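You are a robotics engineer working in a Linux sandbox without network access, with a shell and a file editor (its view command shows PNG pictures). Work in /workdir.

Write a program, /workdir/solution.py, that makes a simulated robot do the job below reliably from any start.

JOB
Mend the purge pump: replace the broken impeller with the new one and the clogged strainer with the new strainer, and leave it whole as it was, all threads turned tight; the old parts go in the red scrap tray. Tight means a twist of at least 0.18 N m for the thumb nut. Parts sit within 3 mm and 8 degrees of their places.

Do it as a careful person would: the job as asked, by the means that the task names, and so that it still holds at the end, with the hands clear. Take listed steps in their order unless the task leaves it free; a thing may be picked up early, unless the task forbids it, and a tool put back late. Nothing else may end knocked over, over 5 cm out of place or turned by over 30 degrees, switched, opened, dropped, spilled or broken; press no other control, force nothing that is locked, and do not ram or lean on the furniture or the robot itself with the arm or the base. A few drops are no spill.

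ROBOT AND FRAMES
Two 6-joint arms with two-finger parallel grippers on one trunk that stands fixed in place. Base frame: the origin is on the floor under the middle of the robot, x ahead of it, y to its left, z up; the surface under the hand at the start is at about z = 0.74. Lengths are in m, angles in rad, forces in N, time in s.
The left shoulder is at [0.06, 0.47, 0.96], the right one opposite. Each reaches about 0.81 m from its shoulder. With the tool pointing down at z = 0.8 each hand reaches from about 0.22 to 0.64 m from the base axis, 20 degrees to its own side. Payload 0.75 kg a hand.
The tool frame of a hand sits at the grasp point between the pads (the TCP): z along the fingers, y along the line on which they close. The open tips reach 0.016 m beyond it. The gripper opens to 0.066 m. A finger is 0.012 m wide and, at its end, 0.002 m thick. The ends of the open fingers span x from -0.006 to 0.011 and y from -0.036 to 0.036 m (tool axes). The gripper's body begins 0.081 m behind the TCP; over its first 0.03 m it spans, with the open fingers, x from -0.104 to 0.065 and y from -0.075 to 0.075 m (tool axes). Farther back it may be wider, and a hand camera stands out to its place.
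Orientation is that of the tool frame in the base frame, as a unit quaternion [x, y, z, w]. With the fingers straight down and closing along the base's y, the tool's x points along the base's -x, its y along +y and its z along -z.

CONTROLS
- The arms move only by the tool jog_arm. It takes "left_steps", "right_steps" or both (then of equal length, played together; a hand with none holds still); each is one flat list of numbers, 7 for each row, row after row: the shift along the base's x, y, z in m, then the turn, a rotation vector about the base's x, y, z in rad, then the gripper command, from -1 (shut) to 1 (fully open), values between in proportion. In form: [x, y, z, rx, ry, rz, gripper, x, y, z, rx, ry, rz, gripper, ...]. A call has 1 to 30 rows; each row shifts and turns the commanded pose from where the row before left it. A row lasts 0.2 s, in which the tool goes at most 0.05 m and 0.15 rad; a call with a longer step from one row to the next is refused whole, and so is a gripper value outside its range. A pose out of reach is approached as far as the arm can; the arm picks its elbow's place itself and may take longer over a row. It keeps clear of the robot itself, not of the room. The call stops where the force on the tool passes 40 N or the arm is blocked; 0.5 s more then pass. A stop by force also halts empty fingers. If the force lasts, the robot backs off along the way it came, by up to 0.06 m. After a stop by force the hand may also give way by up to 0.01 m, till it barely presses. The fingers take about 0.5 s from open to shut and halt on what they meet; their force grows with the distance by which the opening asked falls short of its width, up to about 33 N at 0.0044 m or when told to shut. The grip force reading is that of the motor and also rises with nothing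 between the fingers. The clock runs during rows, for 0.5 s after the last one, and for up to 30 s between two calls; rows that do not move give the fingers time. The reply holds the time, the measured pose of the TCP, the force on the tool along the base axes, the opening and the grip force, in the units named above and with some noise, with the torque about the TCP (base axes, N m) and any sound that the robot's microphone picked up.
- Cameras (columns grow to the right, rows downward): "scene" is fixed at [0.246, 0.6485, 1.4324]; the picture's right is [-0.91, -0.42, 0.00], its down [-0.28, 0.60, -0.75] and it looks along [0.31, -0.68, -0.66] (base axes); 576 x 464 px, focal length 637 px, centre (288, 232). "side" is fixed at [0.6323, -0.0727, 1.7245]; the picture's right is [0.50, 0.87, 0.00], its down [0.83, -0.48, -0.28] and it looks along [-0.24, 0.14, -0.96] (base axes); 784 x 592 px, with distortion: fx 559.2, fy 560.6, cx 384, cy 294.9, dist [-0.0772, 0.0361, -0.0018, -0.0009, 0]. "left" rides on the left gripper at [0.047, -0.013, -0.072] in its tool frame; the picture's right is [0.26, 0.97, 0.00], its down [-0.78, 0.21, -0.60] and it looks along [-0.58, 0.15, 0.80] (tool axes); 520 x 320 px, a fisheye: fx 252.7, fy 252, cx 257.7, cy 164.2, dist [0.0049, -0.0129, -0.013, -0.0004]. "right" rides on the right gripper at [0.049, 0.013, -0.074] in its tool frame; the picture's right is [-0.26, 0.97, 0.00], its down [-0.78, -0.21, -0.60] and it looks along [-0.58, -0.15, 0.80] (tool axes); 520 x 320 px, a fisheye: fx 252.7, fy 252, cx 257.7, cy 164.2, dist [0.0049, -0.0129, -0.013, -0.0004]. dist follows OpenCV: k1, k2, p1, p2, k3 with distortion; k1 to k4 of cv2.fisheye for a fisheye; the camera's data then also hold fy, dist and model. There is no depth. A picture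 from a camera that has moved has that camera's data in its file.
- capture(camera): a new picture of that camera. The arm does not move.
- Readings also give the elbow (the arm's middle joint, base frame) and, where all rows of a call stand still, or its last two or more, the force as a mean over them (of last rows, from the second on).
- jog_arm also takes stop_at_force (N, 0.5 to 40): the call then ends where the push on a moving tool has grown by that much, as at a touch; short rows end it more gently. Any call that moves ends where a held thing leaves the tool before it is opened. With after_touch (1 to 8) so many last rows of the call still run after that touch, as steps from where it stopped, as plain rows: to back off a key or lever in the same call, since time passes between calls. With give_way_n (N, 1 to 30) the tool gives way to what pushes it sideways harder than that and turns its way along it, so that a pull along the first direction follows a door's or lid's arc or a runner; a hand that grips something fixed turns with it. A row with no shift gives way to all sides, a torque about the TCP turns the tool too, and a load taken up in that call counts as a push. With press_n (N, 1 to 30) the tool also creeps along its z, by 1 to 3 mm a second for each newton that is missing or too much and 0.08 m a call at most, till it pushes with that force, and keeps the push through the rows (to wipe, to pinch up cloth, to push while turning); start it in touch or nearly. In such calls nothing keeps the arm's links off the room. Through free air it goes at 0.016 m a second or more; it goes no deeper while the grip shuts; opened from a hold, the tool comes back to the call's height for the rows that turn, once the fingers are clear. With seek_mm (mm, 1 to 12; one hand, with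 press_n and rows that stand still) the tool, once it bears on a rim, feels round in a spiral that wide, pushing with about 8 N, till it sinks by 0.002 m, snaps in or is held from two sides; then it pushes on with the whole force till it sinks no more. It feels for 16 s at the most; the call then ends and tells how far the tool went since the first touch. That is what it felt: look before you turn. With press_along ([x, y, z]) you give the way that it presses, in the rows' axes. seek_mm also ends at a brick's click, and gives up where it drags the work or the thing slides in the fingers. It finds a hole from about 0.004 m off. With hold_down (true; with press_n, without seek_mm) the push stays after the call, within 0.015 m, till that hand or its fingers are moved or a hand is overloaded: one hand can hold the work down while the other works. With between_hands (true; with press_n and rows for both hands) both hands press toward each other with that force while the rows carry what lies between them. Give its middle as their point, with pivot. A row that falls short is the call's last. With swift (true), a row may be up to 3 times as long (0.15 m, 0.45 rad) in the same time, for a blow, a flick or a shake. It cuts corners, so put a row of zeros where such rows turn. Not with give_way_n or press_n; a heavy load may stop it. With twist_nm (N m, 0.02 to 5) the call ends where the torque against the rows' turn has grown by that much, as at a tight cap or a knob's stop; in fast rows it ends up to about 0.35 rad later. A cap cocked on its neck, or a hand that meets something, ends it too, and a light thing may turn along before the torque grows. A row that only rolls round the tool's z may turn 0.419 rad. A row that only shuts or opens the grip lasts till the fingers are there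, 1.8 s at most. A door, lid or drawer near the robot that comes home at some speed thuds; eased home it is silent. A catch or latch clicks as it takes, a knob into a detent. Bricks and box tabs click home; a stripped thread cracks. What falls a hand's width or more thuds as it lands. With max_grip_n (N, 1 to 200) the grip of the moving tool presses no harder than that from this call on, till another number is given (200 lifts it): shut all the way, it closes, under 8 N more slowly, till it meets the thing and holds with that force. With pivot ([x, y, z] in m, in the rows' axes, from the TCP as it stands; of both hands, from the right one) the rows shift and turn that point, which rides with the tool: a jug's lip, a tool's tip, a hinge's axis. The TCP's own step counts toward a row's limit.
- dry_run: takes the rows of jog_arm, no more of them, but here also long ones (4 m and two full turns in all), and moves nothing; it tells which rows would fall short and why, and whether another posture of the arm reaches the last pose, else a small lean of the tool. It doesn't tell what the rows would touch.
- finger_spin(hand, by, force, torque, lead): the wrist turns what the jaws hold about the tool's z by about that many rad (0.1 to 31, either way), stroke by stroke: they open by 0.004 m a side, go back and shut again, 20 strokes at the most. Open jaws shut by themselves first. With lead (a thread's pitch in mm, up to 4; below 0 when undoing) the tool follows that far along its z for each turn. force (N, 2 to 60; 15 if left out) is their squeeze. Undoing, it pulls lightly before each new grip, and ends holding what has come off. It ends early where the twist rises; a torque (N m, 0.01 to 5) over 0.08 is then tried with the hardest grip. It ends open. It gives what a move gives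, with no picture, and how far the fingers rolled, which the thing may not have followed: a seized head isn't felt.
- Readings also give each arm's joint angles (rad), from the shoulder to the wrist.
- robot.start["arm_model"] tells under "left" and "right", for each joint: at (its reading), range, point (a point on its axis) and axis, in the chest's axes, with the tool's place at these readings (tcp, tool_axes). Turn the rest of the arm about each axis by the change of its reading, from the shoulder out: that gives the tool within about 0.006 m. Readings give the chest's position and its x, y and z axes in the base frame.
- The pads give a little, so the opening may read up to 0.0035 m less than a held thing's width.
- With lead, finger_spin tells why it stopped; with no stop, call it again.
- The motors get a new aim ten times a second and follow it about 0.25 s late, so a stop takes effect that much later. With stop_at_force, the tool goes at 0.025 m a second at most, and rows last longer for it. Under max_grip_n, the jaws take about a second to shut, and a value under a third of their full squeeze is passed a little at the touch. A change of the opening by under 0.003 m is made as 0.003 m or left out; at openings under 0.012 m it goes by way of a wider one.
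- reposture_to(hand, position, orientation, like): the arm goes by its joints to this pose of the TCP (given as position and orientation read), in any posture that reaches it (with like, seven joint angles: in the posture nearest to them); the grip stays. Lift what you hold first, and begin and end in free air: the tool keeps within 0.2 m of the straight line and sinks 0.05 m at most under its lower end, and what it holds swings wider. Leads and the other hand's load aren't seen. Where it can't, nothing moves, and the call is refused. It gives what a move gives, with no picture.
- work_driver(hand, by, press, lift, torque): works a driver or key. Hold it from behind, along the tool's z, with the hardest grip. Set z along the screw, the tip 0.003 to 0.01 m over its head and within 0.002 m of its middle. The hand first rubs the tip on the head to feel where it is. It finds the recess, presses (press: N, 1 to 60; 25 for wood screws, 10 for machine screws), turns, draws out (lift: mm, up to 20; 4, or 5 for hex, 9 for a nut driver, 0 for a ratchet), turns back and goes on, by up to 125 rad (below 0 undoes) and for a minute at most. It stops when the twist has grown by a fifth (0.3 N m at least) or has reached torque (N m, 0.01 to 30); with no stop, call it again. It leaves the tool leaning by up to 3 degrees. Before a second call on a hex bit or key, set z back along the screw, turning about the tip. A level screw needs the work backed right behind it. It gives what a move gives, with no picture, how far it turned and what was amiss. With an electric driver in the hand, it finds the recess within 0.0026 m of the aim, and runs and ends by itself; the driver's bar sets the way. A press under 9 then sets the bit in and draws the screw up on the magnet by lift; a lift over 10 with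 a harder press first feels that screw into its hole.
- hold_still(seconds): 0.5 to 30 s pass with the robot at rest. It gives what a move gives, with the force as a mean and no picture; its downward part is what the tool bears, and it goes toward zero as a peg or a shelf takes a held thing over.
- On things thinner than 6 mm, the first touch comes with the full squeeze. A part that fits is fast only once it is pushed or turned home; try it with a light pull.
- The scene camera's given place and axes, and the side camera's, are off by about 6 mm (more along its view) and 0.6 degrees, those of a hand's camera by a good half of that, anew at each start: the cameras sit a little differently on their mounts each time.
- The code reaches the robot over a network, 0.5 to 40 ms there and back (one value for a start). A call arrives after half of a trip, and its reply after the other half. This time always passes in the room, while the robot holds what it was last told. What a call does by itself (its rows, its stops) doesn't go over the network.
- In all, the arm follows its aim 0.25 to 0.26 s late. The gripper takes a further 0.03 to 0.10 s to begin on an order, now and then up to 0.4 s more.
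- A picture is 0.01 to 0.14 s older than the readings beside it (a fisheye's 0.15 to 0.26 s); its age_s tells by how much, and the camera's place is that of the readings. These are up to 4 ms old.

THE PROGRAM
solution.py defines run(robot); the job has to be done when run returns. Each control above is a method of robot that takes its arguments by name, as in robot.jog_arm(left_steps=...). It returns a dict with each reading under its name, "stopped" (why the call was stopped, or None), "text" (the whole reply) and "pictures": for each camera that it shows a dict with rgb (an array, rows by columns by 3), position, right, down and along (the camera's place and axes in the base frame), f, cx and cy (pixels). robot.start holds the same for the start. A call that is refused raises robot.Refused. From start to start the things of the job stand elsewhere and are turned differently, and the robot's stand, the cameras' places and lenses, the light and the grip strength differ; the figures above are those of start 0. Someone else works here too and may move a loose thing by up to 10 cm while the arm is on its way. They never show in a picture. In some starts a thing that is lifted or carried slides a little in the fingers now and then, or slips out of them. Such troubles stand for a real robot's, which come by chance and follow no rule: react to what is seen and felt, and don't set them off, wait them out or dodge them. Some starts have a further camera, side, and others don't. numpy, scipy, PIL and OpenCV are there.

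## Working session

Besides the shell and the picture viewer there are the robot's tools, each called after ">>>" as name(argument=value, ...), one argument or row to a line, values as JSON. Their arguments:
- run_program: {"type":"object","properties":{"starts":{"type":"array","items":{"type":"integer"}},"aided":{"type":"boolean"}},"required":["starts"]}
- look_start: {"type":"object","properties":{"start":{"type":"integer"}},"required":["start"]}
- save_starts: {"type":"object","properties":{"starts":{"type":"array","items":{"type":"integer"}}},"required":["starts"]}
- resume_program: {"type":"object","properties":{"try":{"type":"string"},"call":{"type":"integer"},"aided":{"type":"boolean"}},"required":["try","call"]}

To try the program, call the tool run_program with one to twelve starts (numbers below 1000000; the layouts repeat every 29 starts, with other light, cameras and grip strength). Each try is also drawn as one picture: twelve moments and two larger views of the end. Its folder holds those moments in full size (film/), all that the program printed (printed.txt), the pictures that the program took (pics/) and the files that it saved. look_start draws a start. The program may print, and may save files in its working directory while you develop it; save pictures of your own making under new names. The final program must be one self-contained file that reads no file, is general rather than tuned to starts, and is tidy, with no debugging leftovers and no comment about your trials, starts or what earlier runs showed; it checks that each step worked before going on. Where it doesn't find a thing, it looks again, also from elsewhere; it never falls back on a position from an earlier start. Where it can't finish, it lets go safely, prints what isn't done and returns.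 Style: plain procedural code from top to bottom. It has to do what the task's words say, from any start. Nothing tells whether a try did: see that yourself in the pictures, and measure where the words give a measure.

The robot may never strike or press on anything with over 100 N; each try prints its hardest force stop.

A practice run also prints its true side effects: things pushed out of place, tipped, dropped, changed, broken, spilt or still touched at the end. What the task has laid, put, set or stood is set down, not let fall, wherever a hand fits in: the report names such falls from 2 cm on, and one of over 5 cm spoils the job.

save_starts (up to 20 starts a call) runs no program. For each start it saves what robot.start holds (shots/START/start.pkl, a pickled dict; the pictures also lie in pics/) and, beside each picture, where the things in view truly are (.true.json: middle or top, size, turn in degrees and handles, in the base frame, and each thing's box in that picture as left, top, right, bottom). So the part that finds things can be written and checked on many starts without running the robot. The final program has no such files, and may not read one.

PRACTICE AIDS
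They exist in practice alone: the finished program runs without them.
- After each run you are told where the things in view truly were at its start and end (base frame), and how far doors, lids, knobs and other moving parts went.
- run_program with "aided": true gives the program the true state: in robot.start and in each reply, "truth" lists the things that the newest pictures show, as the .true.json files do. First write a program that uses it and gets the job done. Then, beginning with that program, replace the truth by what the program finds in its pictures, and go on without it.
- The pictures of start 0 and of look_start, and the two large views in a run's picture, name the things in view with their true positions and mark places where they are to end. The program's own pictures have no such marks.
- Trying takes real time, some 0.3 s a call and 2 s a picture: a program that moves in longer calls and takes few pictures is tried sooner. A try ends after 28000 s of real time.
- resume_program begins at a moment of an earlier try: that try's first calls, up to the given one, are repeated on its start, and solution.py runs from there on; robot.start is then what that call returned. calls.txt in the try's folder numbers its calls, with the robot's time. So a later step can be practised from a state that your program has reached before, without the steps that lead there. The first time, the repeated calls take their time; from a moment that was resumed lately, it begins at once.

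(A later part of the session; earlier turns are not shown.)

```bash
cd /workdir; cat src/e_skills.py
```

```text
# ---------------------------------------------------------------- choosing grasps and places

def room_at(points, skip):
    """How far each point is from the nearest thing on the board, but for one."""
    room = distance(pump_shape(), pump(), points)
    for thing in loose_things():
        if thing is not skip:
            room = np.minimum(room, distance(thing.shape, thing.pose, points))
    return room


def hand_points(opening):
    """Points on the fingers and under the gripper's body, in the tool's frame."""
    points = list(lattice(-0.104, 0.065, 0.075, 0.01875).reshape(-1, 3) - [0, 0, 0.075])
    for back in np.linspace(0, 0.06, 7):
        points += [(x, side * (opening / 2 + 0.002 + 0.43 * back), TIP - back)
                   for x in (0.008 + 0.25 * back, -0.002 - 0.35 * back) for side in (-1, 1)]
    return np.array(points)


def footprint(solids):
    return np.vstack(hulls_of(solids[:1]))[::2] * [1, 1, 0]


def inside_board(points):
    return (BOARD_HALF - np.abs(apply(inv(job.board), points)[..., :2])).min(-1)


def board_places(hand):
    places = apply(job.board, lattice(-BOARD_HALF[0], *BOARD_HALF, 0.01).reshape(-1, 3))
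    return places[(np.abs(reach(hand, places) - 0.42) < 0.13) & (places[:, 0] > 0.28)]


def yaw_on_pump(part):
    """The yaw at which the fingers have room beside the part in its seat."""
    if part.kind == "cover":
        return yaw_of(pump()) + np.pi / 2
    if part.kind == "nut":
        return yaw_of(pump()) + np.pi / 2 - SIDE[part.hand] * (np.pi - STROKE) / 2
    if part.kind == "end":
        return yaw_of(pump()) + np.pi / 2 - SIDE[part.hand] * np.pi / 2
    return outward(part.hand, apply(pump(), part.seat))


def lean_on_pump(part):
    return 0 if part.kind == "nut" else lean_for(part.hand, apply(pump(), part.seat), yaw_on_pump(part))


def grasp(part, frame, yaw, lean):
    return tips_at(apply(frame, [0, 0, part.grip]), yaw, lean, part.inset)


def carrying(part, frame, yaw):
    """The tool's pose that puts the held part at a frame. A round part may take any yaw."""
    hold = arms[part.hand].hold
    if part.kind != "cover":
        frame = level(*frame[:3, 3], yaw - yaw_of(inv(hold)))
    return frame @ inv(hold)


def free_spot(part):
    """A pose on the bare board for the part, with room for the hand and for the cover."""
    hand, best = part.hand, -np.inf
    places = board_places(hand)
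    spare = np.full(len(places), np.inf)
    if part.kind == "nut" and job.cover.where == "pump":
        spare = distance(job.cover.shape, free_spot(job.cover), places) - 0.03
    for yaw in -SIDE[hand] * np.arange(-0.5, 1.8, 0.26):
        frame = level(0, 0, 0, yaw - np.pi / 2)
        foot = places[:, None] + apply(frame, footprint(part.shape))
        fingers = apply(grasp(part, frame, yaw, lean_on_pump(part)), hand_points(part.opening))
        room = np.min([inside_board(foot).min(1) + part.overhang, room_at(foot, part).min(1),
                       room_at(places[:, None] + fingers, part).min(1) + 0.01, spare], 0)
        merit = np.minimum(room, 0.05) - 0.05 * np.abs(reach(hand, places) - 0.44)
        merit -= 0.002 * abs(yaw + 0.6 * SIDE[hand])
        if merit.max() > best:
            best, choice = merit.max(), level(*places[merit.argmax()]) @ frame
    if best < 0:
        raise Trouble(f"there is no room on the board for the {part.name}")
    return choice


# ---------------------------------------------------------------- taking and placing

def close_in(part, find, yaw, lean):
    """Bring the open fingers down round a part, looking on the way; give back its pose."""
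    hand, above = part.hand, max(solid.high for solid in part.shape) - part.grip + 0.01
    move(hand, raised(grasp(part, find(0.007), yaw, lean), above + 0.003), opening=part.opening)
    goal = grasp(part, find(0.003), yaw, lean)
    settle(hand, raised(goal, above), across=0.0013, height=0.004)
    creep(hand, goal)
    found = find(0.002)
    settle(hand, grasp(part, found, yaw, lean), height=0.0015)
    return found


def take_hold(part, found):
    arm = arms[part.hand]
    send(part.hand, [0.0])
    if not grips(part):
        raise Trouble(f"the fingers did not close on the {part.name}")
    arm.hold = inv(tool(part.hand)) @ found
    arm.hold[1, 3] -= apply(arm.hold, [0, 0, part.grip])[1]
    arm.held, part.where = part, "hand"


def let_go(part, where):
    arm = arms[part.hand]
    relax(part.hand)
    frame = tool(part.hand) @ arm.hold
    part.where, part.pose, arm.held = where, level(*frame[:3, 3], yaw_of(frame)), None
    send(part.hand, [part.opening])


def foot_height(part, frame):
    """How far the foot of the held part is over a frame."""
    return (inv(frame) @ tool(part.hand) @ arms[part.hand].hold)[2, 3]


def reach_on_pump(part, yaw, lean):
    """Bring the fingers round a part that sits on the pump; give back its pose."""
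    travel(part.hand, raised(grasp(part, seat_of(part, pump()), yaw, lean), 0.05), opening=OPEN)
    pump_may_have_moved()
    return close_in(part, lambda doubt: seat_of(part, see_pump(part.hand, doubt)), yaw, lean)


def draw_out(part):
    """Lift the held part out of its seat in short pulls, too weak to lift the pump along."""
    stuck = 0
    while foot_height(part, pump()) < part.entry + 0.004:
        before = foot_height(part, pump())
        creep(part.hand, raised(tool(part.hand), 0.01), speed=0.012)
        stuck += foot_height(part, pump()) < before + 0.003
        if stuck == 2:
            let_go(part, "pump")
            raise Trouble(f"the {part.name} does not come free")
    look(part.hand)


def take_from_board(part, least_lean):
    """Take a part with at least that lean, from a side where there is room."""
    hand, place, choices = part.hand, part.pose[:3, 3], []
    for turn in np.linspace(-1.4, 1.4, 15):
        yaw = yaw_of(part.pose) + np.pi / 2 if part.kind == "cover" else outward(hand, place) + turn
        lean = max(least_lean, lean_for(hand, place, yaw))
        frame = grasp(part, part.pose, yaw, lean)
        room = room_at(apply(frame, hand_points(part.opening)), part).min()
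        short = norm(gap(within_reach(hand, frame), frame))
        choices.append((min(room, 0.015) - 0.004 * abs(turn) - 10 * short, yaw, lean))
    yaw, lean = max(choices)[1:]
    travel(hand, raised(grasp(part, part.pose, yaw, lean), 0.05), opening=part.opening)
    take_hold(part, close_in(part, lambda doubt: see_loose(hand, part, doubt), yaw, lean))
    creep(hand, raised(tool(hand), 0.012))
    look(hand)


def set_down(part, frame, where):
    """Lower the held part to a frame till it bears there, and let go."""
    hand, yaw = part.hand, yaw_of(frame) + np.pi / 2
    travel(hand, raised(carrying(part, frame, yaw), 0.04))
    look(hand)
    goal = carrying(part, frame, yaw)
    move(hand, raised(goal, 0.008), speed=0.06)
    for _ in range(3):
        creep(hand, raised(tool(hand), -foot_height(part, frame) - 0.002), press=True)
        if foot_height(part, frame) < 0.004:
            let_go(part, where)
            move(hand, raised(tool(hand), 0.03), speed=0.06)
            return
    raise Trouble(f"something is in the way under the {part.name}")


def fit_in(part):
    """Lower the held part into its seat; where it lands on the rim, lift it and aim anew."""
    hand, yaw, rest = part.hand, yaw_on_pump(part), part.seat[2] + part.rise

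    def over(height):
        return carrying(part, seat_of(part, found @ aside, height), yaw)

    found, aside = pump(), level(0, 0.04 * (part.kind == "cover"), 0)
    travel(hand, over(0.115))
    pump_may_have_moved()
    found, aside = see_pump(hand, 0.006), np.eye(4)
    move(hand, over(0.115), over(part.entry + 0.008), speed=0.08)
    for attempt in range(12):
        spiral = 0.0004 * np.sqrt(max(0, attempt - 2))
        aside = level(spiral * np.cos(2.4 * attempt), spiral * np.sin(2.4 * attempt), 0)
        found = see_pump(hand, 0.002)
        settle(hand, over(part.entry + 0.005), across=0.0006, yaw=0.006 if part.kind == "cover" else 0.1)
        note('hover', hand, found)
        for _ in range(8):
            before = foot_height(part, found)
            creep(hand, over(max(min(before, part.entry) - 0.006, rest - 0.004)), press=True)
            note('press', hand, found)
            if before - foot_height(part, found) < 0.0015:
                break
        found = see_pump(hand, 0.002)
        note('seen', hand, found)
        if foot_height(part, found) < rest + 0.003:
            let_go(part, "pump")
            return
        creep(hand, over(part.entry + 0.006))
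    raise Trouble(f"the {part.name} does not go into its seat")


# ---------------------------------------------------------------- the nuts

def stroke_ends(hand):
    """The two rolls between which the fingers stay clear of the domes."""
    along = yaw_of(pump()) + np.pi / 2 - SIDE[hand] * np.pi / 2
    middle = joints(hand)[5] + wrap(along - yaw_of(tool(hand)))
    middle = np.clip(middle, -2.95 + STROKE / 2, 2.95 - STROKE / 2)
    return middle - STROKE / 2, middle + STROKE / 2


def centre_on_nut(nut):
    """Open the fingers and set them true on the nut; give back how high it is seen to stand."""
    hand = nut.hand
    send(hand, [nut.opening] + 2 * [rolled(hand, stroke_ends(hand)[hand == "left"])])
    found, rise = see_nut(nut)
    note('nut', hand, found, 'rise %.1f seen %.1f' % (nut.rise * 1000, 1000 * rise))
    settle(hand, grasp(nut, seat_of(nut, found), yaw_of(tool(hand)), 0), height=0.002, tries=4)
    return rise


def grip_nut(nut, roll):
    send(nut.hand, [nut.opening, rolled(nut.hand, roll), 0.0])
    if not grips(nut):
        raise Trouble(f"the fingers did not close on the {nut.name}")


def turn_nut(nut, roll):
    """Turn the gripped nut to that roll; give back the torque that it sets against tightening."""
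    hand = nut.hand
    nut.rise = np.clip(nut.rise + PITCH * (roll - joints(hand)[5]) / (2 * np.pi), 0, THREAD)
    send(hand, [rolled(hand, roll)], twist_nm=3 * TWIST)
    note('stroke', hand, pump())
    return job.reply[hand + "_ft_torque"][2]


def unscrew(nut):
    reach_on_pump(nut, yaw_on_pump(nut), 0)
    strokes = int(((THREAD - nut.rise) / PITCH + 0.8) * 2 * np.pi / STROKE)
    for left in reversed(range(strokes)):
        low, high = stroke_ends(nut.hand)
        grip_nut(nut, low)
        turn_nut(nut, high)
        if left % 4 == 0:
            centre_on_nut(nut)
    return seat_of(nut, pump())


def screw_down(nut):
    """Run the nut down, and near the cover go by small steps till it twice takes the full twist."""
    firm = 0
    for stroke in range(40):
        if stroke % 4 == 0:
            nut.rise = np.clip((nut.rise + centre_on_nut(nut)) / 2, 0, THREAD)
        low, roll = stroke_ends(nut.hand)
        grip_nut(nut, roll)
        step = STROKE if nut.rise > 0.0007 else 0.3
        while roll > low and firm < 2:
            roll = max(low, roll - step)
            twist = turn_nut(nut, roll)
            firm += twist > TWIST
            step = 0.12 if twist > TWIST / 2 else 0.3
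        if firm == 2:
            if centre_on_nut(nut) < 0.001:
                nut.rise = 0.0
                return
            break
    raise Trouble(f"the {nut.name} does not come tight on the cover")


# ---------------------------------------------------------------- shifting the pump

def nut_reach(frame):
    return max(reach(nut.hand, apply(frame, nut.seat)) for nut in job.nuts)


def handy_pose():
    """The nearest pose of the pump in which each hand reaches its nut upright."""
    shifts, best = lattice(-0.1, 0.1, 0.1, 0.005).reshape(-1, 3), np.inf
    for turn in np.arange(-0.7, 0.71, 0.07):
        frame = pump() @ level(0, 0, 0, turn)
        cost = norm(shifts, axis=1) + 0.15 * abs(turn)
        for nut in job.nuts:
            cost += 10 * np.maximum(reach(nut.hand, apply(frame, nut.seat) + shifts) - 0.548, 0)
        for thing in loose_things():
            points = apply(thing.pose, footprint(thing.shape)) - shifts[:, None]
            cost += 15 * np.maximum(0.025 - distance(PUMP_BASE[:1], frame, points).min(1), 0)
        cost -= np.minimum(inside_board(apply(frame, footprint(PUMP_BASE)) + shifts[:, None]).min(1), 0)
        if cost.min() < best:
            best, goal = cost.min(), level(*shifts[cost.argmin()]) @ frame
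    return goal


def steady_board(hand, away_from):
    """Press the shut fingers on a bare spot of the board."""
    places = board_places(hand)
    places = places[(inside_board(places) > 0.025) & (room_at(places, None) > 0.04)]
    place = places[norm(places - away_from, axis=1).argmax()]
    travel(hand, raised(tips_at(place, 0), 0.012), opening=0.001)
    creep(hand, raised(tips_at(place, 0), -0.002), press=True)
    arms[hand].load = -14
    creep(hand, raised(tool(hand), -0.001), press=True)
    note('steady', hand, level(*place))


def shift_pump(goal):
    """Slide the pump by its nearer end, taking some of its weight; the other hand holds the board."""
    end = min(job.ends, key=lambda end: reach(end.hand, apply(pump() + goal, end.seat) / 2))
    hand, yaw = end.hand, yaw_on_pump(end)
    lean = 0.15 + max(lean_for(hand, apply(frame, end.seat), yaw + gap(frame, pump())[5])
                      for frame in (pump(), goal))
    steady_board(other(hand), (pump() + goal)[:3, 3] / 2)
    found = reach_on_pump(end, yaw, lean) @ inv(seat_of(end, np.eye(4)))
    send(hand, [0.0])
    if not grips(end):
        raise Trouble("the fingers did not close on the pump")
    start, hold, path, lag = tool(hand), inv(found) @ tool(hand), [joints(hand)], np.zeros(6)
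    change = gap(goal @ hold, start) * [1, 1, 0, 0, 0, 1]
    length = norm(change[:3]) + 0.05 * abs(change[5])
    arms[hand].load, job.pump_known = 7, False
    for share in np.minimum(np.arange(0.008, length + 0.07, 0.008) / length, 1):
        angles = true_inverse(hand, raised(partway(start, change, share), 0.001), joints(hand))
        path = list(np.linspace(path[-1], angles + lag, 3)[1:])
        follow(hand, path, press=True)
        lag += (angles - joints(hand)) * [0.5, 0, 0, 0.5, 0.5, 0.5]
        rest = change - gap(tool(hand), start)
        note('drag', hand, None, np.round(rest * 1000), job.reply[hand + '_wrist_force'])
        if norm(rest[:2]) + 0.05 * abs(rest[5]) < 0.005:
            break
    arms[hand].load = 0
    relax(hand)
    frame = tool(hand) @ inv(hold)
    job.state[24:] = frame[0, 3], frame[1, 3], yaw_of(frame)
    send(hand, [OPEN])
    move(hand, raised(tool(hand), 0.06), speed=0.06)
    arms[other(hand)].load = 0
    park(other(hand))
    pump_may_have_moved(0.01)
    see_pump(hand, 0.007)
    job.pump_known = True
```

```bash
cd /workdir; cat src/f_steps.py; cat dev/wrap.py; cat dev/ed.py; cat dev/summ.sh
```

```text
# ---------------------------------------------------------------- the steps of the job

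def begin(robot):
    job.robot, job.reply, job.rounds, job.pump_known = robot, robot.start, 0, False
    arm_doubt = [0.015, 0.012, 0.015, 0.04, 0.04, 0.025] + [0.0004, 0.0004, 0.0006] + [0.003] * 3
    job.state, job.doubt = np.zeros(27), np.diag(2 * arm_doubt + [0.03, 0.03, 0.2]) ** 2
    for index, hand in enumerate(HANDS):
        side = SIDE[hand]
        axes = [[0.2566 * side, -0.7758, -0.5764], [0.9665, 0.2058 * side, 0.1532 * side],
                [0, -0.5964, 0.8027]]
        arms[hand] = SimpleNamespace(model=arm_model(robot.start, hand), opening=OPEN, held=None,
                                     load=0, parked=False, calibrated=False, wood=np.zeros(3),
                                     mount=pose(square(axes), [0.0485, -0.0128 * side, -0.0745]))
        # At the start the tool hangs a little under the pose that it is told to hold.
        told = pose(DOWN @ rot([0.0033 * side, -0.0014, 0.0032 * side]), robot.start[hand + "_position"])
        arms[hand].aim = inverse(hand, raised(told, 0.0074), joints(hand))
        # The joints' errors mostly cancel at the fingertips.
        slopes = np.zeros((3, 27))
        slopes[:, 12 * index:12 * index + 6] = forward(hand, np.array([0.9, 0.7, 1.1, 0, 1.35, 0]))[1][:3]
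        learn(slopes, np.zeros(3), [0.004] * 3)
    list_parts()


def list_parts():
    """Heights: the fingertips grip that far over a part's foot; at entry its foot meets the pump."""
    def part(name, shape, where, hand, kind, **more):
        usual = dict(pose=None, rise=0.0, inset=0.0035, overhang=0.0)
        return SimpleNamespace(name=name, shape=shape, where=where, hand=hand, **{**usual, **kind, **more})

    impeller = dict(kind="impeller", width=0.013, opening=0.027, grip=0.017, entry=0.071,
                    seat=(-0.0215, 0, 0.054))
    strainer = dict(kind="strainer", width=0.023, opening=0.035, grip=0.019, entry=0.066,
                    seat=(0.029, 0, 0.054))
    nut = dict(kind="nut", width=0.0247, opening=0.034, grip=0.009, entry=0.0885, inset=0.0)
    cover = dict(kind="cover", grip=0.013, entry=0.0885, overhang=0.02)
    end = dict(kind="end", width=0.056, opening=OPEN, grip=-0.012)
    # Each hand takes the cover by the dome on its side; the cover's frame stands under that dome.
    job.domes = [part("cover", shifted(COVER, -x, 0), "pump", hand, cover, seat=(x, 0, 0.066),
                      width=size, opening=size + 0.012)
                 for hand, x, size in (("right", 0.029, 0.0343), ("left", -0.022, 0.026))]
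    job.cover = SimpleNamespace(**vars(job.domes[0]))
    job.ends = [part("pump", COVER[:1], "pump", hand, end, seat=(-SIDE[hand] * 0.05, 0, 0.066))
                for hand in HANDS]
    job.nuts = [part(hand + " nut", NUT, "pump", hand, nut, seat=(-SIDE[hand] * STUD, 0, 0.074))
                for hand in HANDS]
    job.old = [part("broken impeller", impeller_shape("brown", "grime"), "pump", None, impeller),
               part("clogged strainer", strainer_shape("brown", "grime"), "pump", None, strainer)]
    job.new = [part("new impeller", impeller_shape("white", "ivory"), "lost", None, impeller),
               part("new strainer", strainer_shape("white", "ivory"), "lost", None, strainer)]
    job.parts = [job.cover, *job.nuts, *job.old, *job.new]
    job.tray = part("scrap tray", TRAY, "lost", None, dict(kind="tray"))


def find_things():
    """Find whatever is not where it was known to be."""
    if not job.pump_known:
        find_pump()
    lost = [thing for thing in [job.tray] + job.parts if thing.where == "lost"]
    if lost:
        views = look_around()
        find_board(views)
        for thing in lost:
            search(thing, views)


def get_bearings():
    for hand in HANDS:
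        park(hand)
    find_things()
    job.home = pump()


def bring_within_reach():
    find_things()
    for _ in range(3):
        if nut_reach(pump()) > 0.56:
            shift_pump(handy_pose())
    if nut_reach(pump()) > 0.57:
        raise Trouble("the pump is still too far off")
    vars(job.cover).update(vars(min(job.domes, key=lean_on_pump)))


def fetch(part, lean=0.0):
    """Get the part into its hand, wherever it is."""
    find_things()
    lean = max(lean, lean_on_pump(part))
    if part.where == "pump":
        take_hold(part, unscrew(part) if part.kind == "nut" else reach_on_pump(part, yaw_on_pump(part), lean))
        draw_out(part)
    elif part.where != "hand":
        take_from_board(part, lean)


def lay_aside(part):
    find_things()
    if part.where != "board":
        fetch(part)
        set_down(part, free_spot(part), "board")
        see_loose(part.hand, part, 0.003)


def scrap(part):
    def place():
        middle = apply(job.tray.pose, [0.025 if part.kind == "impeller" else -0.025, 0, 0.004])
        return middle, outward(hand, middle)

    hand = part.hand = part.hand or job.tray.hand
    fetch(part, lean_for(hand, *place()))
    travel(hand, carrying(part, raised(job.tray.pose, 0.1), place()[1]))
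    see_loose(hand, job.tray, 0.007)
    middle, yaw = place()
    set_down(part, level(*middle[:2], BOARD + 0.004, yaw - np.pi / 2), "tray")


def fit(part):
    fetch(part)
    fit_in(part)


def screw_on(nut):
    find_things()
    if nut.where == "pump":
        reach_on_pump(nut, yaw_on_pump(nut), 0)
    else:
        fit(nut)
    screw_down(nut)


def put_back():
    find_things()
    for _ in range(2):
        change = gap(job.home, pump())
        if norm(change[:3]) > 0.03 or abs(change[5]) > 0.3:
            shift_pump(job.home)
    for hand in working_first():
        park(hand)


def recover(hand):
    """After a trouble: note what has slipped, and bring the hand up into free air."""
    arm = arms[hand]
    part, arm.load = arm.held, 0
    if part and not grips(part):
        part.where, arm.held = "lost", None
    elif part and foot_height(part, pump()) < part.entry - 0.003:
        if norm((inv(seat_of(part, pump())) @ tool(hand) @ arm.hold)[:2, 3]) < 0.005:
            let_go(part, "pump")
    relax(hand)
    if not arm.held and arm.opening == 0:
        send(hand, [min(OPEN, width(hand) + 0.01)])
    move(hand, overhead(tool(hand)), speed=0.06)


def carry_out(name, step, *things):
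    """Try a step a few times; tell whether it worked."""
    for attempt in range(5):
        try:
            for hand in working_first() if attempt else ():
                recover(hand)
            step(*things)
            return True
        except (Trouble, job.robot.Refused) as trouble:
            print(f"Trouble trying to {name}: {trouble}")
    return False


def withdraw():
    for hand in working_first():
        recover(hand)
        if arms[hand].held:
            set_down(arms[hand].held, free_spot(arms[hand].held), "board")
        park(hand)


def run(robot):
    begin(robot)
    steps = [("find the pump and the parts", get_bearings),
             ("slide the pump within reach of both hands", bring_within_reach)]
    steps += [(f"take off the {part.name}", lay_aside, part) for part in job.nuts + [job.cover]]
    for old, new in zip(job.old, job.new):
        steps += [(f"put the {old.name} in the tray", scrap, old), (f"fit the {new.name}", fit, new)]
    steps += [("fit the cover", fit, job.cover)]
    steps += [(f"screw the {nut.name} tight", screw_on, nut) for nut in job.nuts]
    steps += [("put the pump back in its place", put_back)]
    while steps and carry_out(*steps[0]):
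        steps.pop(0)
    if steps:
        carry_out("let go safely", withdraw)
        print("Not done: " + "; ".join(step[0] for step in steps))
    else:
        print("The pump is mended.")
"""development wrapper: logging, marks, resume"""
import sys,glob,types,pickle,time,traceback,os
import numpy as np, cv2
def source(): return ''.join(open(f).read() for f in sorted(glob.glob('/workdir/src/[a-z]_*.py'))).rstrip()+'\n'
def load(path=None):
    P=types.ModuleType('P')
    if path: open(path,'w').write(source())
    exec(compile(source(),os.path.abspath(path or 'P.py'),'exec'),P.__dict__); return P
mm=lambda v:' '.join('%.1f'%(x*1000) for x in np.ravel(v))
D=types.SimpleNamespace(n=0,k=0,truth=None,log=[],fits=[],pics=[])
class Recorder:
    def __init__(s,robot): s.robot=robot; s.start=robot.start; s.Refused=robot.Refused
    def __getattr__(s,name):
        def f(**kw):
            r=getattr(s.robot,name)(**kw); D.n+=1
            if name=='capture':
                D.truth=r.get('truth'); p=r['pictures'][kw['camera']]; p['n']=D.n; p['truth']=D.truth; p['cam']=kw['camera']
            else:
                D.log.append((D.n,name,kw,r)); odd=[l for l in r['text'].split('\n') if any(w in l for w in('reach','sound','heard','stopped'))]
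                if odd or r['stopped']: print('  !',D.n,r['stopped'],odd)
            return r
        return f
def draw(P,view,solids,T,f=2,ground='wood'):
    im=(255*(view.picture['rgb']/255.)**.75).astype(np.uint8); im=cv2.resize(im,None,fx=f,fy=f,interpolation=cv2.INTER_CUBIC)
    fit=P.refine(view,P.outline(solids,ground),P.inv(view.pose)@T,np.eye(4),np.full(6,1e-9),np.zeros(6),(2.5,))
    if fit.score:
        for u,w in zip(P.pixels(view.picture,P.apply(P.inv(view.pose)@T,fit.points)),fit.weight): cv2.circle(im,tuple(int(round(v*16)) for v in (u+.5)*f-.5),16 if f>1.5 else 8,(0,255,0) if w>.35 else (255,0,0),-1,cv2.LINE_AA,4)
    return im
def true(name,near=None):
    c=[t for t in D.truth or [] if name in t['name'] and 'tilt' in t]
    if near is not None: c.sort(key=lambda t:np.linalg.norm(np.array(t['centre'])-near))
    return c[0] if c else None
def tname(p): return 'thumb nut' if 'nut' in p.name else p.name
def tstr(t): return '%s y%d t%d'%(' '.join('%d'%round(x*1000) for x in t['centre']),t['yaw'],t['tilt']) if t else ''
def hook(P):
    loc=P.locate
    def locate(view,solids,guess,doubt,pivot=None,ground='wood'):
        T,s=loc(view,solids,guess,doubt,pivot,ground); who=sys._getframe(1).f_code.co_name
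        D.fits.append(dict(n=D.n,who=who,picture=view.picture,pose=view.pose,clear=np.packbits(view.clear),solids=solids,guess=guess,doubt=doubt,pivot=pivot,ground=ground,T=T,score=s))
        e=P.gap(T,guess); print('   fit',D.n,who,'%.2f'%s,'d',mm(e[:3]),'|',' '.join('%d'%round(x*1000) for x in e[3:]),'at',mm(T[:3,3])); return T,s
    P.locate=locate
    def note(tag,hand,found=None,*more):
        r=P.job.reply; a=P.arms[hand]; s=''
        if a.held and found is not None:
            R=P.inv(found)@P.tool(hand)@a.hold; s='foot %s tilt %s yaw %d'%(mm(R[:3,3]-a.held.seat),mm(R[:2,2]),P.yaw_of(R)*1000 if a.held is P.job.cover else 0)
        elif found is not None: s='tip '+mm(P.apply(P.inv(found)@P.tool(hand),[0,0,.016]))
        print(' ',D.n,tag,s,'defl',*np.round((a.aim-P.aim_for(hand,P.joints(hand)))*1000).astype(int),'w',mm(P.width(hand)),'Fz',r[hand+'_wrist_force'][2],'M',r[hand+'_ft_torque'][2],*more)
    P.note=note
    def spy(name):
        f=getattr(P,name)
        def g(*a,**k):
            T,s=f(*a,**k); print('   spot',D.n,sys._getframe(1).f_code.co_name,'%.2f'%s,mm(T[:2,3]),'%d'%np.degrees(P.yaw_of(T))); return T,s
        setattr(P,name,g)
    spy('best_pose')
    co=P.carry_out
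    def carry_out(name,*a):
        ok=co(name,*a); D.k+=1; print('STEP',name,ok); mark(P,'%d'%D.k); return ok
    P.carry_out=carry_out
def mark(P,tag):
    pickle.dump(({k:v for k,v in vars(P.job).items() if k!='robot'},P.arms,D.n),open(f'state_{tag}.pkl','wb'))
    print('MARK',tag,D.n,'t',P.job.reply['time'],'|',*['%s %s;'%(t['name'].replace('purge pump ','')[:9],tstr(t)) for t in D.truth or [] if 'tilt' in t and 'shirt' not in t['name']])
def restore(P,robot,f):
    s,a,D.n=pickle.load(open(f,'rb')); vars(P.job).update(s); P.arms.update(a); P.job.robot=robot
def probe(robot,main):
    robot=Recorder(robot); t=time.time(); out=sys.stdout; sys.stdout=open('out.txt','w',1); P=load('P.py'); hook(P)
    try: main(P,robot)
    except Exception: print(traceback.format_exc()[-900:])
    finally: pickle.dump((D.log,D.fits),open('log.pkl','wb')); print('real %d cpu %d'%(time.time()-t,time.process_time())); sys.stdout=out
def from_truth(P,T=None):
    D.truth=T or D.truth; j=P.job
    for p in j.new+[j.tray]:
        t=true(p.name)
        if t and p.where in('board','lost'): p.where='board'; p.pose=P.level(*t['centre'][:2],P.BOARD,np.radians(t['yaw'])); p.hand=min(P.HANDS,key=lambda h:P.reach(h,p.pose[:3,3]))
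    t=true('board'); j.board=P.level(*t['centre'][:2],P.BOARD,np.radians(t['yaw']))
def fits(run): return pickle.load(open(f'/workdir/runs/{run}/log.pkl','rb'))[1]
def view(P,f):
    v=P.view_of(f['picture']); v.pose=f['pose']; v.clear=np.unpackbits(f['clear'])[:v.clear.size].reshape(v.clear.shape); return v
def edit(path, *pairs):
    path='/workdir/src/'+path; s=open(path).read()
    for a,b in pairs:
        assert s.count(a)==1,(path,a,s.count(a))
        s=s.replace(a,b)
    open(path,'w').write(s)
def between(path,a,b=None):
    s=open('/workdir/src/'+path).read(); i=s.index(a); return s[i:(s.index(b,i) if b else None)]
for d in runs/$1_start*; do echo "== $d $(tail -1 $d/out.txt) hovers $(grep -c hover $d/out.txt)"; grep -E "^  !|Trouble|False|Error|Not done" $d/out.txt | cut -c1-150; grep -E "stroke|STEP screw" $d/out.txt | awk '{ if ($2=="stroke") {a=b;b=c;c=$NF} else printf "  twist %s %s %s;",a,b,c } END {print ""}'; done
```

```bash
cd /workdir; tail -22 src/a_head.py; head -30 src/b_vision.py; ls dev runs | head -120; cat dev/calls.py
```

```text
    """Up, over everything on the board, and down to the goal; an idle hand makes way first."""
    if not arms[other(hand)].parked and not arms[other(hand)].load:
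        park(other(hand))
    fly(hand, goal, opening)


def fly(hand, goal, opening):
    arms[hand].parked = False
    if overhead(tool(hand))[2, 3] > tool(hand)[2, 3] + 0.01:
        move(hand, overhead(tool(hand)), speed=0.1)
    move(hand, overhead(goal), overhead(goal), goal, opening=opening)


def park(hand):
    fly(hand, tips_at([0.28, 0.42 * SIDE[hand], 0.98], 0), OPEN)
    arms[hand].parked = True


def working_first():
    return sorted(HANDS, key=lambda hand: arms[hand].parked)


# ---------------------------------------------------------------- cameras

def pixels(picture, points):
    """Where points, given in a hand camera's frame, lie in its picture."""
    radius = np.hypot(points[..., 0], points[..., 1]) + 1e-12
    angle = np.arctan2(radius, points[..., 2])
    k1, k2, k3, k4 = picture["dist"]
    a2 = np.minimum(angle * angle, 1.7)
    scale = angle * (1 + a2 * (k1 + a2 * (k2 + a2 * (k3 + a2 * k4)))) / radius
    return np.stack([picture["cx"] + picture["f"] * points[..., 0] * scale,
                     picture["cy"] + picture["fy"] * points[..., 1] * scale], -1)


def sample(image, spots):
    spots = spots.astype(np.float32)
    return cv2.remap(image, spots[..., 0], spots[..., 1], cv2.INTER_LINEAR,
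                     borderMode=cv2.BORDER_REPLICATE)


def view_of(picture):
    """A picture with its brightness and warmth, and the pixels that count."""
    soft = cv2.GaussianBlur(picture["rgb"].astype(np.float32), (0, 0), 0.7)
    clear = np.zeros(soft.shape[:2], np.uint8)
    clear[2:-2, 2:-2] = 1
    rows, columns = np.indices(clear.shape)
    clear[np.hypot(columns - picture["cx"], rows - picture["cy"]) > 1.037 * picture["f"]] = 0
    return SimpleNamespace(picture=picture, clear=clear, rgb=soft,
                           tones=np.dstack([soft.mean(2), soft[..., 0] - soft[..., 2]]))


dev:
__pycache__
aimlog.py
ba.py
calls.py
cross.py
drag.py
ed.py
fing.py
geo.py
idn.py
idn2.py
idn3.py
jl.py
kin.py
lg.py
m1.py
m2.py
mot.py
mot_old.py
o.sh
p1.pkl
p1.py
p2.pkl
p2.py
p3.py
plan.py
plot.py
probe_009.py
probe_014.py
probe_nuts.py
sag.pkl
sag.py
shapes.py
src_v1
src_v2
src_v3
summ.sh
sv.py
vis.py
wrap.py

runs:
003_start0
004_start0
004_start10
004_start22
004_start4
005_start0
006_start0
006_start3
007_start0
007_start14
007_start19
007_start2
008_start0
008_start10
008_start22
008_start9
009_start0
009_start14
009_start3
010_start1
010_start11
010_start5
010_start6
010_start7
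010_start8
011_start0
013_start0
014_start1
014_start10
014_start20
014_start27
014_start3
014_start6
015_start1
015_start20
015_start27
015_start6
016_start12
016_start19
016_start21
016_start33
016_start58
016_start9
017_start1
017_start12
017_start18
017_start20
017_start27
017_start3
018_start12
018_start18
018_start20
018_start23
018_start27
019_start0
019_start12
019_start16
019_start19
019_start20
019_start23
019_start27
019_start9
import sys; sys.path.insert(0,'/workdir/dev')
from wrap import *
np.set_printoptions(linewidth=220,suppress=True,precision=1)
run,hand,a,b=sys.argv[1],sys.argv[2],int(sys.argv[3]),int(sys.argv[4])
P=load(); restore(P,None,sorted(glob.glob(f'/workdir/runs/{run}/state_*.pkl'))[0])
log=pickle.load(open(f'/workdir/runs/{run}/log.pkl','rb'))[0]; q0=None
for n,name,kw,r in log:
    if a<=n<=b and hand+'_steps' in kw:
        P.job.reply=r; q=P.joints(hand); S=np.array(kw[hand+'_steps']).reshape(-1,7); p=np.array(r[hand+'_position'])
        if q0 is None: q0=q; p0=p
        print(n,len(S),'cmd',S[:,:6].sum(0)*1000,'g %.1f'%S[-1,6],'dq',np.round((q-q0)*1000).astype(int),'dp',(p-p0)*1000,'w',mm(r[hand+'_width']),'F',r[hand+'_wrist_force'],'M',r[hand+'_ft_torque'][2],(r['stopped'] or '')[8:45]); q0=q; p0=p
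```

```bash
cd /workdir; awk '/STEP fit the cover/,/STEP screw the left/' runs/019_start0/out.txt | cut -c1-200 | head -150
```

```text
STEP fit the cover True
MARK 10 380 t 604.0 | body 378 5 793 y-71 t0; new impel 371 26 816 y-132 t0; new strai 388 -22 817 y-74 t0; pump cove 379 4 826 y-71 t0; thumb nut 359 229 758 y112 t0; thumb nut 439 -253 758 y94 t0; b
   fit 383 see_loose 0.73 d -1.9 1.0 -0.5 | 0 0 0 at 355.6 232.0 748.2
   fit 385 see_loose 0.72 d 0.3 0.4 0.2 | 0 0 0 at 355.9 232.4 748.4
   fit 388 see_loose 0.62 d -0.3 0.0 0.2 | 0 0 0 at 355.7 232.4 748.6
   fit 391 look 0.64 d 0.2 -0.2 -0.1 | -5 -7 0 at 354.3 231.3 758.1
   fit 394 look 0.64 d -0.1 -0.0 -0.2 | 8 17 0 at 353.6 70.9 865.2
   fit 394 see_pump 0.78 d -0.2 -1.1 1.2 | 6 9 -3 at 376.5 7.7 750.2
   fit 396 look 0.64 d -0.1 0.0 -0.0 | 4 7 0 at 356.5 69.5 847.5
   fit 396 see_pump 0.73 d -1.8 1.3 0.6 | 7 10 0 at 375.5 8.7 749.6
  398 hover foot -0.5 0.3 19.8 tilt 6.1 4.2 yaw 0 defl 0 0 0 1 -2 -3 w 24.9 Fz -0.2 M 0.01
  399 press foot 0.2 0.2 10.8 tilt 11.3 7.7 yaw 0 defl 0 19 0 3 -2 0 w 24.9 Fz 6.3 M -0.03
  400 press foot 0.3 -0.3 10.3 tilt 11.6 9.8 yaw 0 defl 0 26 0 1 -6 2 w 24.9 Fz 9.5 M -0.01
   fit 401 look 0.74 d -0.2 0.1 0.1 | 1 10 0 at 354.3 70.4 834.6
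   fit 401 see_pump 0.68 d -1.4 0.5 0.0 | 6 -1 2 at 375.6 8.3 749.0
  401 seen foot -0.0 0.7 11.2 tilt 20.1 28.8 yaw 0 defl 0 26 0 1 -6 2 w 24.9 Fz 9.5 M -0.01
   fit 403 look 0.66 d -0.0 0.0 -0.1 | 2 7 0 at 352.5 70.2 840.9
   fit 403 see_pump 0.73 d -1.1 1.1 0.6 | 6 10 -2 at 375.1 8.9 749.6
  405 hover foot -0.4 -0.5 17.9 tilt -6.6 -2.3 yaw 0 defl 0 -4 0 -1 -2 -3 w 24.9 Fz -2.2 M -0.04
  406 press foot 0.7 0.5 11.0 tilt -4.8 -4.6 yaw 0 defl 0 19 0 0 -1 0 w 24.9 Fz 5.5 M -0.01
  407 press foot 0.3 0.4 10.3 tilt -2.0 -3.8 yaw 0 defl 0 25 1 4 -7 0 w 24.9 Fz 8.8 M 0.0
   fit 408 look 0.77 d -0.1 0.1 0.1 | 1 3 0 at 354.6 70.7 834.5
   fit 408 see_pump 0.77 d -0.3 0.8 -0.1 | 7 -5 1 at 375.9 9.0 748.9
  408 seen foot 0.2 0.9 11.3 tilt 2.5 13.3 yaw 0 defl 0 25 1 4 -7 0 w 24.9 Fz 8.8 M 0.0
   fit 410 look 0.73 d -0.1 -0.1 0.1 | 1 0 0 at 353.6 71.7 840.0
   fit 410 see_pump 0.76 d 0.2 0.7 0.0 | 3 9 -2 at 375.8 8.9 749.0
  411 hover foot -0.4 0.1 18.2 tilt -0.1 -6.1 yaw 0 defl 0 -3 2 1 -2 -2 w 24.9 Fz -2.5 M -0.01
  412 press foot 0.8 -0.4 11.7 tilt 0.7 -1.9 yaw 0 defl 0 21 0 -1 -3 0 w 24.9 Fz 6.6 M -0.02
  413 press foot 0.8 -0.6 11.7 tilt 1.8 -5.4 yaw 0 defl -2 27 0 -1 -6 -2 w 24.9 Fz 10.0 M 0.04
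   fit 414 look 0.73 d -0.0 0.1 0.0 | 0 1 0 at 354.6 70.1 835.2
   fit 414 see_pump 0.75 d -1.0 0.5 -0.2 | 4 11 0 at 375.4 8.9 748.8
  414 seen foot 0.7 -0.2 11.8 tilt 0.2 -6.0 yaw 0 defl -2 27 0 -1 -6 -2 w 24.9 Fz 10.0 M 0.04
   fit 416 look 0.70 d -0.0 -0.0 -0.1 | 1 4 0 at 354.5 70.3 840.1
   fit 416 see_pump 0.76 d -0.9 0.1 0.6 | 3 10 1 at 375.6 8.5 749.6
  421 hover foot 0.5 0.3 21.6 tilt -5.7 -3.5 yaw 0 defl 0 3 0 0 0 1 w 24.9 Fz -2.3 M 0.02
  422 press foot 2.3 0.5 13.2 tilt -4.3 -1.1 yaw 0 defl 0 23 2 -2 0 0 w 24.9 Fz 4.8 M -0.03
  423 press foot 2.1 0.4 13.1 tilt 0.5 0.4 yaw 0 defl 0 23 5 -4 -1 0 w 24.9 Fz 5.8 M -0.02
   fit 424 look 0.70 d -0.1 0.1 0.0 | 1 3 0 at 355.7 68.9 837.1
   fit 424 see_pump 0.74 d -0.4 0.2 0.9 | 2 10 2 at 376.2 8.5 749.9
  424 seen foot 1.8 -0.1 12.8 tilt 3.0 2.4 yaw 0 defl 0 23 5 -4 -1 0 w 24.9 Fz 5.8 M -0.02
   fit 426 look 0.66 d 0.1 -0.1 -0.0 | 1 -3 0 at 356.4 70.4 844.5
   fit 426 see_pump 0.75 d -0.1 -0.5 1.3 | 0 7 0 at 376.9 7.9 750.3
  427 hover foot -1.2 -0.4 20.1 tilt 11.2 -0.7 yaw 0 defl 0 0 0 0 -2 0 w 24.9 Fz -1.0 M -0.02
  428 press foot -0.3 -0.0 11.2 tilt 15.0 0.5 yaw 0 defl 0 20 0 0 -3 1 w 24.9 Fz 3.5 M -0.04
  429 press foot -0.7 -0.1 10.6 tilt 15.9 0.8 yaw 0 defl 0 27 -2 0 -6 0 w 24.9 Fz 9.7 M -0.04
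   fit 430 look 0.72 d -0.3 0.1 0.2 | 4 13 0 at 354.9 71.2 835.2
   fit 430 see_pump 0.75 d -1.2 1.2 0.0 | 4 9 -1 at 376.0 9.6 749.0
  430 seen foot 0.3 -0.3 11.7 tilt 18.8 10.6 yaw 0 defl 0 27 -2 0 -6 0 w 24.9 Fz 9.7 M -0.04
   fit 432 look 0.68 d 0.1 -0.0 -0.1 | -2 -6 0 at 355.9 71.7 842.6
   fit 432 see_pump 0.76 d -0.9 0.2 0.0 | 3 8 -1 at 376.2 9.0 749.0
  434 hover foot 0.1 -0.1 20.2 tilt 9.2 3.8 yaw 0 defl 0 0 2 2 -4 0 w 24.9 Fz -1.2 M 0.0
  435 press foot 1.2 -0.7 12.3 tilt 11.9 8.6 yaw 0 defl 0 22 0 0 -3 0 w 24.9 Fz 5.5 M 0.06
  436 press foot 1.2 -0.7 12.3 tilt 11.9 8.6 yaw 0 defl 0 27 0 -4 -6 0 w 24.9 Fz 8.5 M 0.0
   fit 437 look 0.65 d -0.1 0.0 0.1 | 1 6 0 at 354.9 69.8 835.7
   fit 437 see_pump 0.74 d -1.5 -0.0 0.2 | 3 9 0 at 375.7 8.7 749.2
  437 seen foot 1.0 -0.2 12.1 tilt 14.5 12.2 yaw 0 defl 0 27 0 -4 -6 0 w 24.9 Fz 8.5 M 0.0
   fit 439 look 0.63 d 0.1 -0.0 -0.0 | 0 -4 0 at 355.1 70.4 843.9
   fit 439 see_pump 0.75 d -0.6 0.2 0.8 | 2 6 -1 at 376.3 8.8 749.8
  442 hover foot -0.7 0.4 20.3 tilt 15.7 4.2 yaw 0 defl 0 0 2 -2 -4 0 w 24.9 Fz -0.8 M 0.02
  443 press foot -0.1 0.4 11.4 tilt 21.2 6.9 yaw 0 defl 0 20 0 -2 -4 0 w 24.9 Fz 3.9 M 0.01
  444 press foot 0.3 1.2 10.9 tilt 24.9 5.1 yaw 0 defl 0 22 7 -1 -13 0 w 24.9 Fz 8.0 M -0.02
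   fit 445 look 0.63 d -0.8 0.2 0.6 | 10 34 0 at 355.6 71.4 835.5
   fit 445 see_pump 0.74 d -0.9 0.9 -0.1 | 4 9 1 at 376.1 9.5 748.9
  445 seen foot 0.2 0.4 12.1 tilt 43.0 32.5 yaw 0 defl 0 22 7 -1 -13 0 w 24.9 Fz 8.0 M -0.02
   fit 447 look 0.65 d -0.2 0.1 -0.0 | 4 11 0 at 353.8 71.8 841.4
   fit 447 see_pump 0.75 d -1.6 0.3 -0.0 | 4 8 -1 at 375.3 9.1 749.0
  450 hover foot -0.3 -0.9 18.3 tilt -3.0 -7.6 yaw 0 defl 0 0 0 -1 1 0 w 24.9 Fz -3.5 M 0.04
  451 press foot -0.1 -0.2 11.5 tilt 2.5 -8.6 yaw 0 defl 0 20 0 2 -3 -2 w 24.9 Fz 4.6 M 0.03
  452 press foot 0.9 -0.4 12.1 tilt -0.8 -7.8 yaw 0 defl 0 26 2 2 -5 2 w 24.9 Fz 9.7 M -0.01
   fit 453 look 0.68 d -0.4 0.2 0.1 | 11 38 0 at 353.9 70.3 835.6
   fit 453 see_pump 0.74 d -0.7 -0.3 0.3 | -1 7 -1 at 375.8 8.4 749.3
  453 seen foot 0.2 -1.1 12.1 tilt 27.2 23.4 yaw 0 defl 0 26 2 2 -5 2 w 24.9 Fz 9.7 M -0.01
   fit 455 look 0.65 d -0.3 0.0 0.2 | 2 10 1 at 353.3 71.9 843.0
   fit 455 see_pump 0.74 d -1.0 0.7 -0.2 | 1 9 1 at 375.8 9.4 748.8
  456 hover foot 0.8 0.1 20.0 tilt -4.2 -6.7 yaw 0 defl 0 1 0 0 0 -2 w 24.9 Fz -1.7 M 0.0
  457 press foot 3.4 1.5 14.1 tilt -8.2 -11.0 yaw 0 defl 0 24 2 1 1 0 w 24.9 Fz 6.8 M 0.0
  458 press foot 2.9 1.4 14.0 tilt -6.2 -10.5 yaw 0 defl 0 26 0 5 6 0 w 24.9 Fz 8.1 M 0.0
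   fit 459 look 0.71 d -0.2 0.0 0.1 | 0 6 0 at 357.1 69.3 837.1
   fit 459 see_pump 0.73 d -0.6 0.5 -0.2 | 0 8 2 at 376.3 9.5 748.8
  459 seen foot 3.0 0.9 14.2 tilt -2.9 -4.9 yaw 0 defl 0 26 0 5 6 0 w 24.9 Fz 8.1 M 0.0
   fit 461 look 0.70 d 0.0 -0.1 -0.1 | 0 3 0 at 356.6 70.7 842.7
   fit 461 see_pump 0.74 d -0.8 -0.1 0.2 | -1 6 -1 at 376.5 9.1 749.2
  462 hover foot -1.2 0.2 19.7 tilt 11.9 2.5 yaw 0 defl 0 1 0 0 -1 -1 w 24.9 Fz -1.5 M 0.01
  463 press foot -0.6 0.7 13.2 tilt 16.5 1.9 yaw 0 defl 0 23 1 -1 -6 3 w 24.9 Fz 7.3 M -0.02
  464 press foot 0.1 0.9 13.8 tilt 14.6 1.4 yaw 0 defl 0 26 2 3 -6 0 w 24.9 Fz 7.9 M -0.01
   fit 465 look 0.63 d -0.2 0.0 0.4 | -3 -1 0 at 356.4 71.8 837.5
   fit 465 see_pump 0.74 d -1.0 -0.2 -0.1 | -2 7 -1 at 376.4 9.0 748.9
  465 seen foot 0.0 0.9 14.6 tilt 12.6 0.2 yaw 0 defl 0 26 2 3 -6 0 w 24.9 Fz 7.9 M -0.01
   fit 467 look 0.67 d 0.1 -0.1 -0.2 | 0 4 1 at 357.4 73.0 843.1
   fit 467 see_pump 0.73 d -0.2 1.2 0.4 | 2 7 2 at 377.3 10.3 749.4
  472 hover foot 0.2 -1.8 19.3 tilt 8.9 16.3 yaw 0 defl 0 0 0 -2 -2 3 w 24.9 Fz -1.0 M 0.02
  473 press foot 0.9 -1.5 12.1 tilt 14.3 16.7 yaw 0 defl 0 20 2 -4 -7 4 w 24.9 Fz 7.2 M 0.05
  474 press foot 1.1 -2.0 12.1 tilt 14.9 15.0 yaw 0 defl -2 26 0 -2 -7 0 w 24.9 Fz 9.4 M 0.01
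   fit 475 look 0.66 d -0.0 0.0 0.0 | -1 1 0 at 354.7 71.0 835.8
   fit 475 see_pump 0.72 d -1.2 -1.1 -0.2 | -1 6 -3 at 376.5 8.6 748.8
  475 seen foot -0.1 -1.1 12.9 tilt 17.5 15.9 yaw 0 defl -2 26 0 -2 -7 0 w 24.9 Fz 9.4 M 0.01
   fit 477 look 0.69 d -0.1 0.0 0.0 | 0 4 0 at 355.3 70.3 842.0
   fit 477 see_pump 0.74 d -0.9 0.1 0.2 | 0 7 2 at 376.7 9.2 749.2
  479 hover foot 0.7 1.2 20.2 tilt 13.2 9.1 yaw 0 defl 0 0 1 1 1 -3 w 24.9 Fz -2.1 M -0.03
  480 press foot 0.8 0.8 13.8 tilt 18.4 12.8 yaw 0 defl 0 25 0 -2 -5 0 w 24.9 Fz 7.1 M 0.0
  481 press foot 0.8 0.8 13.8 tilt 18.4 12.8 yaw 0 defl 0 26 0 -4 -6 0 w 24.9 Fz 8.9 M 0.0
   fit 482 look 0.70 d -0.0 -0.0 0.1 | -1 1 0 at 357.0 71.1 837.2
   fit 482 see_pump 0.75 d -0.6 0.0 -0.2 | 1 6 0 at 377.0 9.2 748.8
  482 seen foot 0.7 0.6 14.2 tilt 17.7 14.8 yaw 0 defl 0 26 0 -4 -6 0 w 24.9 Fz 8.9 M 0.0
Trouble trying to screw the left nut tight: the left nut does not go into its seat
   fit 489 look 0.70 d 0.3 -0.1 -0.3 | -2 -2 0 at 356.4 72.6 866.7
   fit 489 see_pump 0.74 d 0.6 0.2 0.8 | 3 4 1 at 378.3 9.3 749.8
   fit 491 look 0.68 d 0.0 -0.0 -0.0 | -1 0 0 at 356.6 72.1 849.1
   fit 491 see_pump 0.71 d -1.4 0.6 0.3 | 0 5 0 at 377.1 9.8 749.3
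  492 hover foot 0.1 0.6 20.2 tilt 1.4 -3.4 yaw 0 defl 0 1 1 2 -1 -2 w 24.9 Fz -2.7 M 0.01
  493 press foot 0.5 -1.2 12.4 tilt 8.3 2.4 yaw 0 defl -2 22 0 0 -6 2 w 24.9 Fz 7.6 M -0.02
  494 press foot 0.3 -0.5 12.5 tilt 9.8 -1.4 yaw 0 defl 0 26 0 -5 -8 4 w 24.9 Fz 9.4 M 0.05
   fit 495 look 0.67 d -0.2 0.1 0.2 | -1 0 0 at 355.7 71.9 836.1
   fit 495 see_pump 0.70 d -0.7 0.2 -0.1 | -1 4 -3 at 377.4 9.8 748.9
  495 seen foot 0.1 -0.8 13.2 tilt 9.2 -0.1 yaw 0 defl 0 26 0 -5 -8 4 w 24.9 Fz 9.4 M 0.05
   fit 497 look 0.68 d -0.2 -0.0 0.1 | 1 8 1 at 355.6 72.8 841.5
   fit 497 see_pump 0.72 d -1.7 -0.0 -0.5 | 0 5 0 at 376.3 9.7 748.5
  497 hover foot -0.6 0.2 18.9 tilt 11.9 -0.7 yaw 0 defl -2 -3 0 2 -2 -4 w 24.9 Fz -1.9 M 0.03
  498 press foot 0.2 -1.1 12.6 tilt 15.2 2.5 yaw 0 defl -2 22 0 1 -7 0 w 24.9 Fz 7.8 M -0.01
  499 press foot 0.5 -0.9 12.7 tilt 15.4 -0.7 yaw 0 defl -1 26 0 -5 -7 4 w 24.9 Fz 9.7 M 0.05
   fit 500 look 0.72 d -0.1 0.0 0.0 | -1 4 0 at 354.9 71.4 835.3
   fit 500 see_pump 0.70 d -0.2 -0.2 -0.2 | -1 4 -1 at 377.4 9.4 748.8
  500 seen foot 0.1 -1.7 12.6 tilt 17.7 4.8 yaw 0 defl -1 26 0 -5 -7 4 w 24.9 Fz 9.7 M 0.05
   fit 502 look 0.71 d -0.0 -0.0 -0.1 | -1 6 1 at 357.2 72.1 842.3
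   fit 502 see_pump 0.70 d 0.3 -0.1 0.3 | -1 3 0 at 378.1 9.4 749.3
  502 hover foot -0.1 0.0 19.0 tilt 14.5 -0.6 yaw 0 defl 0 -3 2 2 0 -2 w 24.9 Fz -1.6 M 0.01
  503 press foot 0.8 -0.7 13.1 tilt 14.6 3.6 yaw 0 defl 0 25 -2 -5 -1 2 w 24.9 Fz 5.9 M -0.03
  504 press foot 2.1 -0.0 13.9 tilt 11.2 -3.6 yaw 0 defl -2 26 2 0 -3 -2 w 24.9 Fz 8.8 M 0.0
   fit 505 look 0.70 d -0.1 -0.0 0.1 | -1 1 1 at 357.7 70.0 837.3
   fit 505 see_pump 0.70 d -0.4 -0.2 -0.3 | 0 4 1 at 377.7 9.3 748.7
  505 seen foot 2.0 0.2 14.6 tilt 9.6 -2.4 yaw 0 defl -2 26 2 0 -3 -2 w 24.9 Fz 8.8 M 0.0
   fit 507 look 0.71 d 0.0 -0.0 -0.1 | -2 1 1 at 356.7 72.1 842.4
   fit 507 see_pump 0.69 d -0.4 -0.5 0.4 | -3 3 0 at 377.8 8.8 749.4
  508 hover foot 0.4 -0.0 19.2 tilt 9.0 0.4 yaw 0 defl 0 0 0 -2 1 0 w 24.9 Fz -2.8 M -0.05
  509 press foot 1.5 1.3 14.1 tilt 9.1 -4.2 yaw 0 defl 0 25 0 2 -1 -3 w 24.9 Fz 6.6 M -0.06
  510 press foot 2.1 1.5 14.6 tilt 7.1 -4.7 yaw 0 defl 0 26 2 6 0 0 w 24.9 Fz 7.1 M -0.03
   fit 511 look 0.70 d -0.0 -0.0 0.0 | -2 0 0 at 359.2 70.0 838.0
   fit 511 see_pump 0.71 d 0.0 -0.2 0.4 | 0 3 1 at 378.4 9.0 749.4
  511 seen foot 2.0 1.2 14.5 tilt 2.6 -3.5 yaw 0 defl 0 26 2 6 0 0 w 24.9 Fz 7.1 M -0.03
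   fit 513 look 0.67 d 0.2 -0.1 -0.2 | -2 -1 0 at 358.6 70.7 843.5
   fit 513 see_pump 0.69 d -0.4 -0.4 0.4 | -1 4 0 at 378.1 8.7 749.4
  517 hover foot -1.0 -0.2 19.9 tilt 8.2 2.4 yaw 0 defl 0 0 0 1 -1 -2 w 24.9 Fz -2.8 M -0.01
  518 press foot 0.2 -1.2 12.6 tilt 10.8 4.7 yaw 0 defl -2 22 0 -1 -4 0 w 24.9 Fz 7.2 M 0.0
  519 press foot -0.0 -1.7 12.6 tilt 14.0 2.2 yaw 0 defl -2 26 0 -6 -8 4 w 24.9 Fz 10.7 M 0.02
   fit 520 look 0.68 d -0.2 0.0 0.1 | 0 3 0 at 355.6 70.9 836.1
   fit 520 see_pump 0.70 d -1.4 -0.0 0.1 | 0 5 -2 at 377.2 8.9 749.1
  520 seen foot 0.3 -1.1 12.9 tilt 13.9 4.0 yaw 0 defl -2 26 0 -6 -8 4 w 24.9 Fz 10.7 M 0.02
   fit 522 look 0.72 d -0.1 0.0 0.1 | 4 6 0 at 355.8 71.4 841.6
   fit 522 see_pump 0.71 d -0.1 -0.2 -0.0 | -1 4 -1 at 378.1 8.7 749.0
  527 hover foot 0.6 -0.7 19.8 tilt 12.0 2.7 yaw 0 defl 0 0 0 -2 1 0 w 24.9 Fz -1.8 M 0.0
```

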